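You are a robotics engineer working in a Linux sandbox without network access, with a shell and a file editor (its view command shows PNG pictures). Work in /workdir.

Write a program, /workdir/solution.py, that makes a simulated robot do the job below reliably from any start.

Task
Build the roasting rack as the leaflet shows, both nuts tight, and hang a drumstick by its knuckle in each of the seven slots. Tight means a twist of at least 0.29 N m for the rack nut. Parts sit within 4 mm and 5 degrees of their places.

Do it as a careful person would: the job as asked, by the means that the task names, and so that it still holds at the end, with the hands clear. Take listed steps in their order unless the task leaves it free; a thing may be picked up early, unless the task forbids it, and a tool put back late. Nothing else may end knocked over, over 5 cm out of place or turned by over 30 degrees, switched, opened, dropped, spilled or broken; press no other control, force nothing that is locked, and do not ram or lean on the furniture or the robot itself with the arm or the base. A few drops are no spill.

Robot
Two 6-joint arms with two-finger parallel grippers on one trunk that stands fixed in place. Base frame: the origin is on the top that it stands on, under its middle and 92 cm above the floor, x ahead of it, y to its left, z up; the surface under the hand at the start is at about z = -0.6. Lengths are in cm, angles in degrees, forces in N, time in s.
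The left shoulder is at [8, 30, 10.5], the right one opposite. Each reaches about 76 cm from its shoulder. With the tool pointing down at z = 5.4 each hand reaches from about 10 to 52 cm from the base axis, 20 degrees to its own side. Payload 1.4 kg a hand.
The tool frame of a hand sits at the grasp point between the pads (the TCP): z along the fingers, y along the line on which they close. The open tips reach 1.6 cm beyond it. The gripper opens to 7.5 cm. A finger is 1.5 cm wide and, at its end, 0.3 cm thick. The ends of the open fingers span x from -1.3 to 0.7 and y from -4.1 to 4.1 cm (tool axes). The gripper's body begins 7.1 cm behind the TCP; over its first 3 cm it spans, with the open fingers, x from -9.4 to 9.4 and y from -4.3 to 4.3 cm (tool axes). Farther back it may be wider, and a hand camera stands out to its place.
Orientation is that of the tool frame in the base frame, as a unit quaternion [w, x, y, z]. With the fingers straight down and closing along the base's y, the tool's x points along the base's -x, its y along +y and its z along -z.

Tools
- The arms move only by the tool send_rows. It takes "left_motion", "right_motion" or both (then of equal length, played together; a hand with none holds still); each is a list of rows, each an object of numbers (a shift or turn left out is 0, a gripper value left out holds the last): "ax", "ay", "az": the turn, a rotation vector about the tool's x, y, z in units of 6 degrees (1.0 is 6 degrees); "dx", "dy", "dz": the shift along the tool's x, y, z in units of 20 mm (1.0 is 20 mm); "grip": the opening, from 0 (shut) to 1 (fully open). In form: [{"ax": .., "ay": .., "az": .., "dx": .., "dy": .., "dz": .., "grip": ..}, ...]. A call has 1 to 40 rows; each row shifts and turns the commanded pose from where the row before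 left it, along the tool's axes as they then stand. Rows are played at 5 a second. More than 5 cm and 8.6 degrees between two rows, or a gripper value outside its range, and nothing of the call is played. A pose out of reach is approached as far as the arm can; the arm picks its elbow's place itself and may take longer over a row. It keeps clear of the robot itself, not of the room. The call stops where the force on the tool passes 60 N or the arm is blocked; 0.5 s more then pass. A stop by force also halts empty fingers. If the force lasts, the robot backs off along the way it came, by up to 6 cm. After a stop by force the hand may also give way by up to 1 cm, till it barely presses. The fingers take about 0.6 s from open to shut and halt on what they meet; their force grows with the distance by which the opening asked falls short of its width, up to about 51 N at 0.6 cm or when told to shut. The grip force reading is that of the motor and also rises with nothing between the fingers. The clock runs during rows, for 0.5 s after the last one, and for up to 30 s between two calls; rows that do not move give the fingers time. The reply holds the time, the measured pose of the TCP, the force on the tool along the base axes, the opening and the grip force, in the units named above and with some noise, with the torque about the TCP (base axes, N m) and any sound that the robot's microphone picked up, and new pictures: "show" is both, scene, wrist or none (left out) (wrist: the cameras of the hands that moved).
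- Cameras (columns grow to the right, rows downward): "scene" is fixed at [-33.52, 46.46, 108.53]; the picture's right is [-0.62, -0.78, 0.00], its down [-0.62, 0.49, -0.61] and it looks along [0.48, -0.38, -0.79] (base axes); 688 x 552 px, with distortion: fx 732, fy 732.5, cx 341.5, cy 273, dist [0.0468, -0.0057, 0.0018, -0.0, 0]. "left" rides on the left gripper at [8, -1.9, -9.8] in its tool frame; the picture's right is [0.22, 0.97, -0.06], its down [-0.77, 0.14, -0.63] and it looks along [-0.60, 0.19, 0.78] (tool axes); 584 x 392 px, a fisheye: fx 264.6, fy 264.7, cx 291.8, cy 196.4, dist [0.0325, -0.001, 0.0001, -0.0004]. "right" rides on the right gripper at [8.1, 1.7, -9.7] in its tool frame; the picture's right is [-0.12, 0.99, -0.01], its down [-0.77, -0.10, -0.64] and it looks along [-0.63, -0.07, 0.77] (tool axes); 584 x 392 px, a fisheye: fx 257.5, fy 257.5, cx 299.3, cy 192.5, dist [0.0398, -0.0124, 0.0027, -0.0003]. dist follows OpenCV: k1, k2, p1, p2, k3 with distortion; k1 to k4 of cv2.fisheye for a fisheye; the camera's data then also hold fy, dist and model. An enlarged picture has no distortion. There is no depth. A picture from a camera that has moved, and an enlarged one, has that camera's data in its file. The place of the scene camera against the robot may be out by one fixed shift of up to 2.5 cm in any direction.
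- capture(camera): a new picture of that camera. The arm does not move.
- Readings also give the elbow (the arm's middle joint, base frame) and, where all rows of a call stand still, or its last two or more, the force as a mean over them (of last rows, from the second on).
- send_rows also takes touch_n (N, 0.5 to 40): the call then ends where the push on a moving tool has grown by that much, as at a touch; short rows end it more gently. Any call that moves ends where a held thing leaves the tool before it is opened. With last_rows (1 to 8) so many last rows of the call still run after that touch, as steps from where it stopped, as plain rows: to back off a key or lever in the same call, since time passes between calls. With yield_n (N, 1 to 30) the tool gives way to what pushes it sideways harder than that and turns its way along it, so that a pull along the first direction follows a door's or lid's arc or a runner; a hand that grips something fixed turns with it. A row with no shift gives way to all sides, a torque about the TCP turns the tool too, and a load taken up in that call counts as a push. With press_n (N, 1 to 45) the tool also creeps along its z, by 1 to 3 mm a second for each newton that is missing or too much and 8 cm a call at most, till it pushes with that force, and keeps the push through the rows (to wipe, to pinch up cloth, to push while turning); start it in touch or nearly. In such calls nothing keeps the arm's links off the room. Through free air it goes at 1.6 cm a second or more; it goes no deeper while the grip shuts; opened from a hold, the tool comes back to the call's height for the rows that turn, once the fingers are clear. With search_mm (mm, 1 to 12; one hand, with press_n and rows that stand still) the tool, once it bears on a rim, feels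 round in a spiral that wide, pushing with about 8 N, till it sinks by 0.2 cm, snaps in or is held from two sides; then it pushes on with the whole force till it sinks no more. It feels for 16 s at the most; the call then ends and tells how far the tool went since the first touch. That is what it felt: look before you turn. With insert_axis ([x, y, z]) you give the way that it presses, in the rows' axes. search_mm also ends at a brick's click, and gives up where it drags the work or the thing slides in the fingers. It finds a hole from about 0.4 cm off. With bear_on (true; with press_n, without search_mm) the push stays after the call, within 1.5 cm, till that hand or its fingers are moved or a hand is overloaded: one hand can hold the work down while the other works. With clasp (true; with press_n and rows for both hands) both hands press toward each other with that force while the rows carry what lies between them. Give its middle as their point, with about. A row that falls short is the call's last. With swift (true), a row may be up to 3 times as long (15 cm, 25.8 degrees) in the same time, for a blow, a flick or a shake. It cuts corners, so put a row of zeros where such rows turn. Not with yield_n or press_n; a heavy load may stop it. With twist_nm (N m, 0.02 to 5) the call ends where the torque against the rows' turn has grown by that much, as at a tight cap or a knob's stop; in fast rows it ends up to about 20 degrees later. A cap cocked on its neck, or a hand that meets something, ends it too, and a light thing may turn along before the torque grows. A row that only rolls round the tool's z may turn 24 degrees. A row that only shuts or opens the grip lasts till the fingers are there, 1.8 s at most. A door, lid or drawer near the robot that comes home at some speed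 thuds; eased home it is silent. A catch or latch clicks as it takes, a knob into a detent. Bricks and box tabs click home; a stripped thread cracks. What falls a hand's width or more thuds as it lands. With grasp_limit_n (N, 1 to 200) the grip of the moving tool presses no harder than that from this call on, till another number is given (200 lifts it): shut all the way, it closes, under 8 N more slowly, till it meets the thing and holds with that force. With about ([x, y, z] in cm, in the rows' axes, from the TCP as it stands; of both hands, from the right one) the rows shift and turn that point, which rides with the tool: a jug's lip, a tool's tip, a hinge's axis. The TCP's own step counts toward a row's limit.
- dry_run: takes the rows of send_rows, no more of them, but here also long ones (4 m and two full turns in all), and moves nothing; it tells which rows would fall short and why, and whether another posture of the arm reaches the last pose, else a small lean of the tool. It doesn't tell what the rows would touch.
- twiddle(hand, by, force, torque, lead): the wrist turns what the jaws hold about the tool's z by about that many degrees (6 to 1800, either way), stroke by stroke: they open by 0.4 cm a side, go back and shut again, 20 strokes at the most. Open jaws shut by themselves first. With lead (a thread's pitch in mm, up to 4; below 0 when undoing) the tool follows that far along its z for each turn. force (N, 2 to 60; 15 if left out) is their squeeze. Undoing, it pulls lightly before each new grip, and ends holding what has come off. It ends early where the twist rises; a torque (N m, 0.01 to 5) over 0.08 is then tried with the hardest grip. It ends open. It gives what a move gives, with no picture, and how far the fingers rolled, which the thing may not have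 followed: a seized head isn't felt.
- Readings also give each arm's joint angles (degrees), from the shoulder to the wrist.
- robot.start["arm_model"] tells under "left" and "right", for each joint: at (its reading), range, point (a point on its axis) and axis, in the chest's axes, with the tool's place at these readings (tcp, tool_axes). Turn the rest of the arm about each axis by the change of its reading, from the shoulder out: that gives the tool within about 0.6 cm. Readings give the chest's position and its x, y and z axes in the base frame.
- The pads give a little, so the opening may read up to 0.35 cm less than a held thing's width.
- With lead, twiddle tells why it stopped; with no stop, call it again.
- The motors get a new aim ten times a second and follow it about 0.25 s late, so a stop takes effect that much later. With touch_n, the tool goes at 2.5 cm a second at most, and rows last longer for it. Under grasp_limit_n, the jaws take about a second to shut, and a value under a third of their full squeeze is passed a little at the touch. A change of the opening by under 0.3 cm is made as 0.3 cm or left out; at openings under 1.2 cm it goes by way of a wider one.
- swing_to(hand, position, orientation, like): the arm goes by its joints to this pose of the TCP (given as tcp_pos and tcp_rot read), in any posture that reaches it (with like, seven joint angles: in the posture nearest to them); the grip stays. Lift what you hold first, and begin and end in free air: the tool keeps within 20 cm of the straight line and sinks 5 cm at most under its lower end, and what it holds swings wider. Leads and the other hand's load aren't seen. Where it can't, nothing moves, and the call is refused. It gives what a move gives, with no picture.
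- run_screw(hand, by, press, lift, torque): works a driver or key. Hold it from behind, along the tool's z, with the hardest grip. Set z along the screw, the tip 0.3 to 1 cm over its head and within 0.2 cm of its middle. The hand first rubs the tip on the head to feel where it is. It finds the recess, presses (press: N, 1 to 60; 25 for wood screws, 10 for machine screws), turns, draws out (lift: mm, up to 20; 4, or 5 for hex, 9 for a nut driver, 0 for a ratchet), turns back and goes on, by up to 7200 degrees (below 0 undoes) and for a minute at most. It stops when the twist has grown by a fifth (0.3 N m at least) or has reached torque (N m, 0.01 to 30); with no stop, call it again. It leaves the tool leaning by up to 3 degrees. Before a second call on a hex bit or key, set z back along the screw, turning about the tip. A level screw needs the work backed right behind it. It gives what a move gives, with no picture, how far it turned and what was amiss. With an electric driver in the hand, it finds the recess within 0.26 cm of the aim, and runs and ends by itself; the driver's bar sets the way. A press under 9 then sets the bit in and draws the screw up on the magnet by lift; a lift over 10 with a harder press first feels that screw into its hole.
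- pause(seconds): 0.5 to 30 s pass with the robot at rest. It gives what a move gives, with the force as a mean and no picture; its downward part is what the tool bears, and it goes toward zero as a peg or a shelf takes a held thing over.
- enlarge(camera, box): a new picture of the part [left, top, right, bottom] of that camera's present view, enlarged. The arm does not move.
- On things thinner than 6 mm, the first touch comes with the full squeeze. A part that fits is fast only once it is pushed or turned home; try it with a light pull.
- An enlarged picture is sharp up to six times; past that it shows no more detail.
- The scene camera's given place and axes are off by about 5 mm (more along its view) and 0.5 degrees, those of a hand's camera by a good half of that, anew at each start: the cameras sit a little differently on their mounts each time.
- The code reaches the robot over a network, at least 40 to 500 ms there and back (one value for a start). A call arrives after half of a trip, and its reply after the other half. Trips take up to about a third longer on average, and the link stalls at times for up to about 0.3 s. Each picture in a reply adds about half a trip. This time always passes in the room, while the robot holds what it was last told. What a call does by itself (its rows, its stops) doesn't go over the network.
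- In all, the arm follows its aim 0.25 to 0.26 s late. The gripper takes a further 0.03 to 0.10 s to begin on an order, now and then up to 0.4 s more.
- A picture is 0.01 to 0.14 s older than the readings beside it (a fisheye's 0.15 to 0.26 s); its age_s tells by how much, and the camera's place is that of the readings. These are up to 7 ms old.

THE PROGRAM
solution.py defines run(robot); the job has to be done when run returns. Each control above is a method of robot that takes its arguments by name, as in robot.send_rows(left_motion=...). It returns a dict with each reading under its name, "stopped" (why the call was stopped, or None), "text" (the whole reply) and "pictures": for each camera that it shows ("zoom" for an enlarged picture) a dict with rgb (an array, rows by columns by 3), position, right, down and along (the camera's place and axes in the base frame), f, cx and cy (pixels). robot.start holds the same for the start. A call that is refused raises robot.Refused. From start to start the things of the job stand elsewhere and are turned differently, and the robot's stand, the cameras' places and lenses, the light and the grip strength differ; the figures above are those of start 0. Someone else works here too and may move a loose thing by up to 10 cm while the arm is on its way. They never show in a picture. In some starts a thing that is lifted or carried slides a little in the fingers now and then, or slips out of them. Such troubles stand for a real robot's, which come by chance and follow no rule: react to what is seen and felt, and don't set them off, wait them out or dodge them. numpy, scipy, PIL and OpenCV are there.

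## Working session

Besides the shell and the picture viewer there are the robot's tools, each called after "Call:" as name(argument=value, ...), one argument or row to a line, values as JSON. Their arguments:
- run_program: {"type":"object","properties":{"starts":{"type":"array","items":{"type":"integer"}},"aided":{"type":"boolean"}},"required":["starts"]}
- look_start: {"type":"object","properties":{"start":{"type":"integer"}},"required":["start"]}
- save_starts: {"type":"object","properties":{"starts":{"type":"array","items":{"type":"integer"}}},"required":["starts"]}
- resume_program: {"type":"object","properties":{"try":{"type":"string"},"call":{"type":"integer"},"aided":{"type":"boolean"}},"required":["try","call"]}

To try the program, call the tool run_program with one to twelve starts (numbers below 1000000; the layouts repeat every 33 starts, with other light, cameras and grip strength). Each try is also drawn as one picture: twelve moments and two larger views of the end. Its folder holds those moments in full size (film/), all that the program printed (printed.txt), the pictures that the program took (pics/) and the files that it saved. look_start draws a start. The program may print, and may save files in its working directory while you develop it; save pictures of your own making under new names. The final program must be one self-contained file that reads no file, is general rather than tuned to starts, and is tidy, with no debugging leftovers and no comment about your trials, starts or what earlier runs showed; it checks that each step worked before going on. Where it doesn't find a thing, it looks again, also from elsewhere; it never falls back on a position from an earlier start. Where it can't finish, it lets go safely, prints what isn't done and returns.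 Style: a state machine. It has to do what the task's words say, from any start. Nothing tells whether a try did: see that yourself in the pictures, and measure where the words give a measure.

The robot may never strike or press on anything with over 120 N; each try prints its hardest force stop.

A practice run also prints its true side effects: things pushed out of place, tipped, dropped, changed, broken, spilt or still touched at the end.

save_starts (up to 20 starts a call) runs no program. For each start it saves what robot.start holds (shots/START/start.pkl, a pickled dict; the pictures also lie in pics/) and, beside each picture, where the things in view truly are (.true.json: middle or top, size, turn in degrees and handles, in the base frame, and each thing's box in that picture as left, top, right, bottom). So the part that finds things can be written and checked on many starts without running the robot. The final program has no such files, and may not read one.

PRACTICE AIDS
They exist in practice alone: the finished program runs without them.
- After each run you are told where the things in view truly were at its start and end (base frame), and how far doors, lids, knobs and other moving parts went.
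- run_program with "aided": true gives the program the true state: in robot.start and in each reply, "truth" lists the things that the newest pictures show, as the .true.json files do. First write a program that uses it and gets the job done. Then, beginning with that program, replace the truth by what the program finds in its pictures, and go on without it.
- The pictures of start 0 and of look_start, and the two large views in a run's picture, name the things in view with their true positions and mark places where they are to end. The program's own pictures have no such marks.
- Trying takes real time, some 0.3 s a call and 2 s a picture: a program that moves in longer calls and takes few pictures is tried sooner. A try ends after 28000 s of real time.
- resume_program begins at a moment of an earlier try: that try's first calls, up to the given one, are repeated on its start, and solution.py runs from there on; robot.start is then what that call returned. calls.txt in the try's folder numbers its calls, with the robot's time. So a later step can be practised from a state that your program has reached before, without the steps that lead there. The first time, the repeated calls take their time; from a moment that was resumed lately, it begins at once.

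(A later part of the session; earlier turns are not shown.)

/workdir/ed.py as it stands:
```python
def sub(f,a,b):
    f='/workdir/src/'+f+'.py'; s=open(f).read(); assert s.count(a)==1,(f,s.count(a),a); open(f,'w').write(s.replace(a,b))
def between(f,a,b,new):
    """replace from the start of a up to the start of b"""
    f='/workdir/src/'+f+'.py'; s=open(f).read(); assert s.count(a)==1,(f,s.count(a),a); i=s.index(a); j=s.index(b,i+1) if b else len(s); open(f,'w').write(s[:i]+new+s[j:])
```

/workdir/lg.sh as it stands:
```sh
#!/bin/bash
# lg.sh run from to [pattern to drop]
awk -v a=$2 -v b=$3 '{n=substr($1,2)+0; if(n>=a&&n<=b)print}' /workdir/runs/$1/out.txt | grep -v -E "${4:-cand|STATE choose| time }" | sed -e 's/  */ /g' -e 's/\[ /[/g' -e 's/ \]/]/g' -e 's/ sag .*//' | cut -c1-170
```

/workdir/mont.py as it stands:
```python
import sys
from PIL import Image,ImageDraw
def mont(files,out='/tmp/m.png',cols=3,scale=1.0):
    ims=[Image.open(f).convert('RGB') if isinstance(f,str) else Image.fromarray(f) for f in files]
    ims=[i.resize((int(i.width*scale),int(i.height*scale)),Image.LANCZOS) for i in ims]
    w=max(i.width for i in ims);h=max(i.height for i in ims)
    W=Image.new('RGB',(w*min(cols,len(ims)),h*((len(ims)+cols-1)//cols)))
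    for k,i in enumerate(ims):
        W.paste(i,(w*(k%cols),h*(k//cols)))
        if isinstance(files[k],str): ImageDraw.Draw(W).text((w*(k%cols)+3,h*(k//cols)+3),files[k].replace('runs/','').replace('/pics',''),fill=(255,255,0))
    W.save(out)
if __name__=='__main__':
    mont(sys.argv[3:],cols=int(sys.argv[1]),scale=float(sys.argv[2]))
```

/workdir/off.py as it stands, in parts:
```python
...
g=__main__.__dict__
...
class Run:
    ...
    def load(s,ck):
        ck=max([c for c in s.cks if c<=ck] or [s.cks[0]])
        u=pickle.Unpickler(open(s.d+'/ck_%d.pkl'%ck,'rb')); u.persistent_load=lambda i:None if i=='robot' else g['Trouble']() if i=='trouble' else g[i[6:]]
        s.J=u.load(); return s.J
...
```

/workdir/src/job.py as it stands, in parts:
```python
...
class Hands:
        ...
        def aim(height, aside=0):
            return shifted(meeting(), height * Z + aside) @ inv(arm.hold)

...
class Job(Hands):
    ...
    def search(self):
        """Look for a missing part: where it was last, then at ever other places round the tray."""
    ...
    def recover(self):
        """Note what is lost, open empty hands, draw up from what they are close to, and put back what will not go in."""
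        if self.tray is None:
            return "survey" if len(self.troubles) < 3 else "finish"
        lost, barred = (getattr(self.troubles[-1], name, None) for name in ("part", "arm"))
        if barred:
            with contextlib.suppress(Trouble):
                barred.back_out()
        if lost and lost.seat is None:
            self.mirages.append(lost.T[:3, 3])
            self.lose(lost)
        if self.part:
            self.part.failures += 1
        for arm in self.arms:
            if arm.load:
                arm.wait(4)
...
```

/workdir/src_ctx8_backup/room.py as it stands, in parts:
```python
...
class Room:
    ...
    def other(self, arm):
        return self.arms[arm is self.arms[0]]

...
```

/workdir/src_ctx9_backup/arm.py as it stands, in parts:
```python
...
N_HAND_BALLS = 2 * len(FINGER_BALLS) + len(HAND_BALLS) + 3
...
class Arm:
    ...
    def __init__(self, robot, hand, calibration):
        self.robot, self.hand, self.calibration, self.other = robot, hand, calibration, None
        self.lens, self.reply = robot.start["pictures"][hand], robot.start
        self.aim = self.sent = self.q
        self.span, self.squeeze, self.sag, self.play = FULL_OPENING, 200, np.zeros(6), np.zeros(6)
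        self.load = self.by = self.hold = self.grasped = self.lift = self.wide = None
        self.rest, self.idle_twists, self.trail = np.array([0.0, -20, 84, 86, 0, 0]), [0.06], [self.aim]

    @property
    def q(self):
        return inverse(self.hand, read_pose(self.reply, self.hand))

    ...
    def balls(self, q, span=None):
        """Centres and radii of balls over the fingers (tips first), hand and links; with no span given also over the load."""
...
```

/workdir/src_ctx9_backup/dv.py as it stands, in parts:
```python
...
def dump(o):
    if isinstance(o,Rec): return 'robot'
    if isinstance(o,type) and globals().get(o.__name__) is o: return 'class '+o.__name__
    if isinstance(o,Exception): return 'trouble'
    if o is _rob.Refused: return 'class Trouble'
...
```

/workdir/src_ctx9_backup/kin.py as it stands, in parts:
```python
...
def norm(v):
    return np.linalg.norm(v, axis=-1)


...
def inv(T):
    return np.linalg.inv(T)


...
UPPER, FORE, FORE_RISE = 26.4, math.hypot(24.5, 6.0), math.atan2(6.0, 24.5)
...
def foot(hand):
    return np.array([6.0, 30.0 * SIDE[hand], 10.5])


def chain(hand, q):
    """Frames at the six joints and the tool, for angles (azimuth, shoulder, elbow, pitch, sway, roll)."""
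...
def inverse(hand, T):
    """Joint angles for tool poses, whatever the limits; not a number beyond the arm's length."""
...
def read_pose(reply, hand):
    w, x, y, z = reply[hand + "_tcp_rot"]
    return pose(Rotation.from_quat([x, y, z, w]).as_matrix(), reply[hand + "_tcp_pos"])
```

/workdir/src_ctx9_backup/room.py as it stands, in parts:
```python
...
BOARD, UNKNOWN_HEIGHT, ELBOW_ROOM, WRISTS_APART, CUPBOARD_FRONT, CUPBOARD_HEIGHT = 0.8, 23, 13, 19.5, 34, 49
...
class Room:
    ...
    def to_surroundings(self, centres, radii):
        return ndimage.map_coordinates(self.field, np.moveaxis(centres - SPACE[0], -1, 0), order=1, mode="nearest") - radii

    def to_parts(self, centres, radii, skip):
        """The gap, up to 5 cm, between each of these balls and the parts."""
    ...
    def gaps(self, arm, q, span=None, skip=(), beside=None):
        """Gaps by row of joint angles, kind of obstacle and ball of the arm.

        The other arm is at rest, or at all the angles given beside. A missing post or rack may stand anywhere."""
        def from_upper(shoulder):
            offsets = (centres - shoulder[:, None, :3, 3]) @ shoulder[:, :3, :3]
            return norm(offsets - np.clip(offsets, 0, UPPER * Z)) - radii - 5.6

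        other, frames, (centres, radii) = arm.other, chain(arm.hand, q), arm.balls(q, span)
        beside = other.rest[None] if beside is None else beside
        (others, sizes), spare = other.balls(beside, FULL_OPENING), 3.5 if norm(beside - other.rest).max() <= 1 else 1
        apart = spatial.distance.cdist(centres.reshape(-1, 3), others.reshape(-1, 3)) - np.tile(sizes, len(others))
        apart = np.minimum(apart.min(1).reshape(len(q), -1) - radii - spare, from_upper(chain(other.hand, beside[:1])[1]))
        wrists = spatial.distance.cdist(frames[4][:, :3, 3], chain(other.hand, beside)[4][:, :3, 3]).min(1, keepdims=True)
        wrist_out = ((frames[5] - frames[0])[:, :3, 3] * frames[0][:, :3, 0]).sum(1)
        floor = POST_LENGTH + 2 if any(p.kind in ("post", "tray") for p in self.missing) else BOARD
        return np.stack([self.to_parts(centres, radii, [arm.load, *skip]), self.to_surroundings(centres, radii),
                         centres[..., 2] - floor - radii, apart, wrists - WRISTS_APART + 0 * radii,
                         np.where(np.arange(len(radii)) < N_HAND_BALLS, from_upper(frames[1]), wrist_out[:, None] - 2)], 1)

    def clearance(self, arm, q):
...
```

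```bash
cd /workdir && sed -n '/^class Room/,/    def choose_rests/p' src/room.py | grep -v '^$' | head -32; cat > lim.py <<'E'
# where the robot refused to go on: nearest hand ball to each base axis / upper arm
from off import *
import sys,re,glob
for d in sorted(sum([glob.glob('runs/'+g) for g in sys.argv[1:]],[])):
    if 'fell short' not in open(d+'/out.txt').read(): continue
    R=Run(d[5:]); J=R.load(R.cks[-1]); n=0
    for i,(nm,k,r) in enumerate(R.L):
        m=re.search(r'(left|right) hand out of reach.*?would meet (.*?);',r.get('text',''))
        if not m: continue
        n+=1
        if n%3!=1: continue
        for a in J.arms: a.reply=r
        arm=[a for a in J.arms if a.hand==m[1]][0]; other=[a for a in J.arms if a is not arm][0]; c,rad=arm.balls(arm.q[None],arm.opening); c=c[0]; s=''
        for a in (arm,other):
            sh=chain(a.hand,a.q)[1]; o=(c-sh[:3,3])@sh[:3,:3]; N=N_HAND_BALLS if a is arm else None
            up=(norm(o-np.clip(o,0,UPPER*Z))-rad)[:N]; ax=(norm((c-foot(a.hand))[:,:2])-rad)[:N]
            s+=' | up %.1f #%d ax %.1f #%d z %.0f'%(up.min(),up.argmin(),ax.min(),ax.argmin(),c[ax.argmin(),2])
        print(d[5:],i,m[2][:14],s,'gaps',J.room.gaps(arm,arm.q[None],arm.opening).min(2)[0].round(1) if hasattr(arm,'other') else '')
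E
python lim.py '035*' '031*' '030*' 2>&1 | cut -c1-170
```

```text
class Room:
    """What the arms have to keep clear of, and ways between it."""
    def __init__(self, arms):
        self.arms, self.parts, self.missing, self.random = arms, [], [], np.random.default_rng(0)
        self.tall, self.worked, self.field = 0, np.array([foot(hand) - X * x for hand in SIDE for x in (0, 30)]), None
    def all(self, kind):
        return [p for p in self.parts if p.kind == kind]
    def loose(self, kind):
        return [p for p in self.all(kind) if p.seat is None]
    def fitted(self, kind):
        return [p for p in self.all(kind) if p.seat is not None]
    def whim(self, part, shape=None):
        """Chance terms for the merits of plans, so that a part with which things went wrong is tried in other ways."""
        return self.random.normal(0, 0.12 * min(part.failures, 4), shape)
    def chart(self, views):
        heights = ndimage.maximum_filter(relief(views, grid(*SPACE, 0.4, 0)), 9)
        self.tall = sample(np.float32(heights + 2 * (heights > 0)), (grid(*SPACE, 1.0, 0) - SPACE[0])[..., :2] / 0.4)
    def fence(self):
        """Map the distance to tall things, to the robot's mast and feet, and to the unknown beyond the parts' area."""
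        self.worked = np.vstack([self.worked] + [p.points() for p in self.parts])
        floor, sides = grid(*SPACE, 1.0, 0), spatial.ConvexHull(self.worked[:, :2]).equations
        beyond, x, y = (floor[..., :2] @ sides[:, :2].T + sides[:, 2]).max(-1), floor[..., 0], floor[..., 1]
        mast, feet = np.hypot(x + 3, y), np.hypot(x - foot("left")[0], abs(y) - foot("left")[1])
        wall = max(self.worked[:, 1].max() + ELBOW_ROOM - 2, self.worked[4:, 1].max() + ELBOW_ROOM + 5)
        heights = np.max([self.tall * (beyond > 1), UNKNOWN_HEIGHT * (beyond > ELBOW_ROOM), 99 * (mast < 6.3), 8 * (mast < 8),
                          15 * (feet < 6), 99 * (y > wall)], 0)
        z = np.arange(SPACE[1, 2])
        free = (z >= heights[..., None]) & ((z < CUPBOARD_HEIGHT) | (x < CUPBOARD_FRONT)[..., None])
        self.field = np.float32(ndimage.distance_transform_edt(free).swapaxes(0, 1))
    def choose_rests(self):
030_start62 922 the other arm  | up 18.4 #36 ax 38.5 #36 z 15 | up 7.0 #20 ax 7.8 #20 z 13 gaps 
030_start62 944 the other arm  | up 19.3 #36 ax 38.8 #36 z 15 | up 6.6 #20 ax 7.5 #20 z 12 gaps 
030_start62 952 the other arm  | up 19.8 #36 ax 38.1 #36 z 18 | up 7.2 #20 ax 7.3 #20 z 16 gaps 
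030_start62 974 the other arm  | up 21.7 #36 ax 37.9 #36 z 15 | up 6.6 #20 ax 7.4 #20 z 12 gaps 
030_start62 979 the other arm  | up 19.3 #36 ax 37.9 #36 z 18 | up 7.4 #20 ax 7.6 #20 z 16 gaps 
031_start83 1376 the robot's bo  | up 11.9 #25 ax 12.2 #35 z 21 | up 34.2 #20 ax 34.1 #20 z 12 gaps [ 2.3  1.2  0.3 28.6 35.8  6.3]
035_start95 903 the other arm  | up 25.4 #35 ax 38.0 #36 z 11 | up 7.5 #20 ax 8.3 #20 z 11 gaps [ 0.7  2.5  1.4  1.9  9.  19.8]
035_start95 933 the other arm  | up 24.5 #36 ax 38.4 #36 z 10 | up 7.7 #20 ax 8.7 #20 z 11 gaps [ 0.6  3.   1.   2.1  8.4 18.9]
035_start95 960 the other arm  | up 22.1 #36 ax 37.9 #36 z 15 | up 6.8 #20 ax 7.4 #20 z 12 gaps [ 2.4  1.6  4.2  1.2  7.3 16.5]
035_start95 993 the other arm  | up 26.0 #35 ax 37.0 #36 z 11 | up 7.9 #20 ax 8.5 #20 z 10 gaps [ 0.8  2.7  1.4  2.3 10.5 20.4]
035_start97 1125 the robot's bo  | up 6.8 #19 ax 8.5 #25 z 13 | up 38.8 #47 ax 38.6 #47 z 25 gaps [ 4.1  2.7  4.9 31.2 33.3  1.2]
035_start97 1150 the robot's bo  | up 6.7 #19 ax 8.4 #25 z 13 | up 38.6 #47 ax 38.4 #47 z 25 gaps [ 3.7  2.7  4.5 31.1 33.4  1.1]
035_start97 1173 the robot's bo  | up 7.3 #19 ax 9.2 #25 z 13 | up 39.4 #47 ax 39.1 #47 z 23 gaps [ 3.8  3.4  4.5 31.7 33.   1.7]
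```

```bash
cd /workdir && cat > lim2.py <<'E'
from off import *
import sys,re,glob,pickle,os
if not os.path.exists('/tmp/lim.pkl'):
    B=[];G=[]
    for d in sorted(glob.glob('runs/02[0-9]*')+glob.glob('runs/03*')):
        try: L=pickle.load(open(d+'/log.pkl','rb'))
        except Exception: continue
        for i,(nm,k,r) in enumerate(L):
            if nm!='send_rows' or 'left_tcp_pos' not in r: continue
            m=re.search(r'(left|right) hand out of reach.*?would meet (.*?);',r.get('text',''))
            h=m[1] if m else 'left' if 'left_motion' in k else 'right'; o='left' if h=='right' else 'right'
            T=read_pose(r,h); rec=(T,chain(h,inverse(h,T))[1],chain(o,inverse(o,read_pose(r,o)))[1])
            B.append((d[5:],i,m[2],rec)) if m else G.append(rec)
    pickle.dump((B,np.array(G)),open('/tmp/lim.pkl','wb'))
B,G=pickle.load(open('/tmp/lim.pkl','rb'))
def rel(recs,k): return inv(recs[:,k])@recs[:,0]
b=np.array([rel(np.array([x[3]]),1 if 'body' in x[2] else 2)[0] for x in B]); g=np.concatenate([rel(G,1),rel(G,2)])
def dist(M,p,top): o=M[:,:3,:3]@p+M[:,:3,3]; return norm(o-np.clip(o,0,top*Z))
near=dist(b,np.array([0,0,-7.]),UPPER)<18; b=b[near]; B=[x for x,n in zip(B,near) if n]; g=g[dist(g,np.array([0,0,-7.]),UPPER)<22]
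print(len(b),len(g))
for top in (0,UPPER):
  for x in (-4,-2,0,2):
    for z in (-4,-6,-8,-10):
        p=np.array([x,0,z],float); db=dist(b,p,top); print(int(top),x,z,np.percentile(db,[0,10,50,90,100]).round(1),'free min',np.sort(dist(g,p,top))[[0,3,10]].round(1)) if np.ptp(np.percentile(db,[25,75]))<1.6 else None
print({x[0]:round(d,1) for x,d in zip(B,dist(b,np.array([0,0,-7.]),UPPER))})
E
python lim2.py 2>&1 | sed 's/np.float64//g' | cut -c1-400
```

```text
34 11003
0 -2 -4 [11.1 11.4 12.4 13.1 13.3] free min [10.9 11.3 11.3]
0 -2 -6 [11.7 11.8 12.8 13.6 13.8] free min [11.2 11.3 11.5]
0 -2 -8 [11.8 12.7 13.6 14.7 15.2] free min [11.2 11.2 11.4]
0 -2 -10 [11.7 13.8 14.6 16.1 16.7] free min [11.2 11.2 11.5]
26 -2 -4 [11.1 11.4 12.2 13.1 13.3] free min [10.3 10.5 11.3]
26 -2 -6 [11.7 11.8 12.8 13.5 13.8] free min [11.2 11.3 11.5]
26 -2 -8 [11.8 12.4 13.5 14.1 14.5] free min [11.2 11.2 11.4]
26 -2 -10 [11.7 13.2 14.2 14.9 15.4] free min [11.2 11.2 11.5]
{'020_start0': (10.5), '024_start58': (10.6), '030_start62': (15.0), '035_start95': (14.9), '035_start97': (13.1)}
```

```bash
cd /workdir && cat > /tmp/e.py <<'E'
import sys; sys.path.insert(0,'/workdir')
from ed import *
sub('room','''        return np.stack([self.to_parts(centres, radii, [arm.load, *skip]), self.to_surroundings(centres, radii),
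                         centres[..., 2] - floor - radii, apart, wrists - WRISTS_APART + 0 * radii,
                         np.where(np.arange(len(radii)) < N_HAND_BALLS, from_upper(frames[1]), wrist_out[:, None] - 2)], 1)
''','''        itself = np.where(np.arange(len(radii)) < N_HAND_BALLS, from_upper(frames[1]), wrist_out[:, None] - 2)
        gaps = np.stack([self.to_parts(centres, radii, [arm.load, *skip]), self.to_surroundings(centres, radii),
                         centres[..., 2] - floor - radii, apart, wrists - WRISTS_APART + 0 * radii, itself], 1)
        berths = [berth * (norm(centres[:, :N_HAND_BALLS] - place).mean(1) < 7) for place, berth in arm.refusals]
        gaps[:, 3:] -= np.max([np.zeros(len(q)), *berths], 0)[:, None, None]
        return gaps

    def note_refusal(self, arm):
        """The robot let the arm come no nearer to itself than this, so like poses of the hand get a wider berth."""
        known, arm.refusals = arm.refusals, []
        gap = self.gaps(arm, arm.q[None], beside=arm.other.aim[None])[0, 3:].min()
        arm.refusals = [*known, (arm.balls(arm.q)[0][:N_HAND_BALLS], np.clip(gap + 1, 0, 4))]
''')
sub('arm','''        self.rest, self.idle_twists, self.trail = np.array([0.0, -20, 84, 86, 0, 0]), [0.06], [self.aim]
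''','''        self.rest, self.idle_twists, self.trail, self.refusals = np.array([0.0, -20, 84, 86, 0, 0]), [0.06], [self.aim], []
''')
sub('job','''        if barred:
''','''        if barred:
            self.room.note_refusal(barred)
''')
E
python /tmp/e.py; ./lg.sh 035_start90 880 1095 'cand|STATE| time |seen|slid|fit[0-9]* (rail|nut|knuckle)' | cut -c1-125 | head -40
```

```text
[880] hung (0.0, 1) [0.01 2.04 -0.]
[880] fetch knuckle [29.51 -39.98 2.19] right 0.13 z [0.06 0.36 -0.93]
[884] fit139 drumstick [29.52 -39.95 2.23] d [0. 0.03 0.06] [-0.16 -0.04 -0.09] sup 0.98 0.52 60 L
[887] miss [0.03 0.01 -0.] [-2.2 2.1 0.]
[890] open 0.02 2.50
[895] fit140 drumstick [30.43 -45.27 13.75] d [-0.01 -0.02 -0.1] [0.13 -0.17 -0.] sup 0.46 0.27 96 LL
[895] upright -25.51 slant -10.51 tilt 0.30 way 10.45 15 0.58 2.70 [-0.18 -0.05 1.06]
[898] fit141 drumstick [34.44 -49.48 18.58] d [0.04 0.01 0.03] [-0.08 0.19 -0.] sup 0.76 0.44 126 LL
[898] upright 10.91 slant -11.93 tilt 0.37 way 10.45 10 0.51 2.30 [0.06 -0.06 0.76]
[901] fit142 drumstick [35.57 -25.94 19.65] d [0.02 0.01 0.01] [-0.08 0.07 -0.] sup 0.61 0.33 114 LL
[901] upright 13.08 slant 1.35 tilt 0.37 way 10.45 15 0.58 5.20 [0.01 -0.11 0.86]
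[911] held 2.13 1.17 tip 0.62 [-0.07 -0.08 0.92] at [0.01 2.14 1.14]
[920] TROUBLE hang_drumstick the drumstick is not where it was
[966] adopt drumstick [42.41 -23.15 2.1] [0.95 0.2 -0.24] 0.41 0.64
[966] ease drumstick -9.37 1.43 0.22 [41.26 -23.65 2.1] [-0.2 0.95 -0.24]
[966] fetch drumstick [42.41 -23.15 2.1] right 0.22 z [-0.2 0.1 -0.98]
[970] fit162 drumstick [42.42 -23.16 2.11] d [0. 0.03 0.01] [-0.03 0.05 -0.5] sup 0.79 0.44 84 L
[973] miss [-0.06 0.02 -0.04] [-0.2 0.6 -0.4]
[974] open 0.05 1.80
[977] fit163 drumstick [41.02 -23.51 4.45] d [-0.34 -0.09 0.72] [7.22 5.52 0.34] sup 0.71 0.34 69 L
[981] fetch knuckle [41.26 -23.65 2.1] right 1.12 z [0.1 -0.49 -0.87]
[985] fit164 drumstick [37.88 -23.91 1.46] d [-2.41 0.11 -0.52] [-1.45 -0.38 13.15] sup 0.44 0.26 73 -
[985] TROUBLE hang_drumstick the drumstick is not where it was
[996] adopt drumstick [37.83 -24.16 1.18] [-0.32 0.94 -0.11] 0.52 0.87
[996] fetch knuckle [37.83 -24.16 1.18] right 0.61 z [-0.02 -0.37 -0.93]
[1000] fit165 drumstick [37.67 -24.14 1.21] d [-0.17 0.02 0.02] [0.2 0.06 -0.07] sup 0.82 0.48 77 -
[1005] miss [0.05 -0. 0.02] [1.4 1.4 -0.7]
[1036] open 0.47 3.10
[1036] TROUBLE hang_drumstick the fingers have missed the knuckle
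[1038] fetch knuckle [37.67 -24.14 1.21] right 0.62 z [-0.23 0.28 -0.93]
[1042] fit166 drumstick [37.99 -24.23 1.22] d [0.73 0.07 -0.01] [0.2 0.09 5.35] sup 1.00 0.50 52 L
[1048] miss [0.04 0.06 -0.09] [-1.2 0.2 0.7]
[1055] open 0.68 3.30
[1055] TROUBLE hang_drumstick the fingers have missed the knuckle
[1057] fetch knuckle [37.99 -24.23 1.22] right 1.12 z [-0. -0. -1.]
[1061] fit167 drumstick [38.11 -24.23 1.21] d [0.04 -0.04 -0.03] [0.24 0.11 -0.95] sup 0.89 0.50 81 -
[1065] miss [-0.04 0.04 0.] [0.4 0.6 0.3]
[1092] open 0.54 3.30
[1092] TROUBLE hang_drumstick the fingers have missed the knuckle
```

```bash
cd /workdir && wc -l src/*.py && cat b.sh && ls
```

```text
   225 src/arm.py
   319 src/cam.py
    21 src/cam0.py
    45 src/dv.py
    36 src/e1.py
    27 src/e10.py
    54 src/e11.py
    18 src/e12.py
    54 src/e13.py
    23 src/e14.py
    43 src/e2.py
    34 src/e3.py
    41 src/e4.py
    29 src/e5.py
    26 src/e6.py
    31 src/e7.py
    11 src/e8.py
    37 src/e9.py
   141 src/find.py
   194 src/fit.py
    24 src/h1.py
    32 src/h2.py
    29 src/h3.py
    15 src/h4.py
   828 src/job.py
   129 src/kin.py
   234 src/plan.py
    19 src/rec.py
   226 src/room.py
  2945 total
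#!/bin/bash
# b.sh [resume_run call [stop_state [hookfile]]]
cd /workdir; (for f in kin cam fit find arm room plan job rec dv $4; do cat src/$f.py; done; echo "RESUME,OFFSET,STOP='$1',${2:-0},'$3'") > solution.py; python -c "import ast;ast.parse(open('/workdir/solution.py').read())"; python -m pyflakes solution.py 2>/dev/null | head
a_.py
b.sh
ba.py
cal.py
creep.py
creep2.py
dev.py
drop.py
dry.py
dry.sh
ds.py
ed.py
feas.py
fv.py
hg.py
ins.py
jq.py
lag.py
lay.py
lean.py
lg.sh
lim.py
lim2.py
mkds.py
mont.py
off.py
pc.py
pics
plot.py
rl.py
runs
sfm.py
shots
snd.py
solution.py
src
src_ctx5_backup
src_ctx7_backup
src_ctx8_backup
src_ctx9_backup
start0
sup.py
t_fall.py
t_hold.py
t_k.py
t_n.py
t_tmp.py
t_tmp2.py
tf.py
tf.sh
v.py
```

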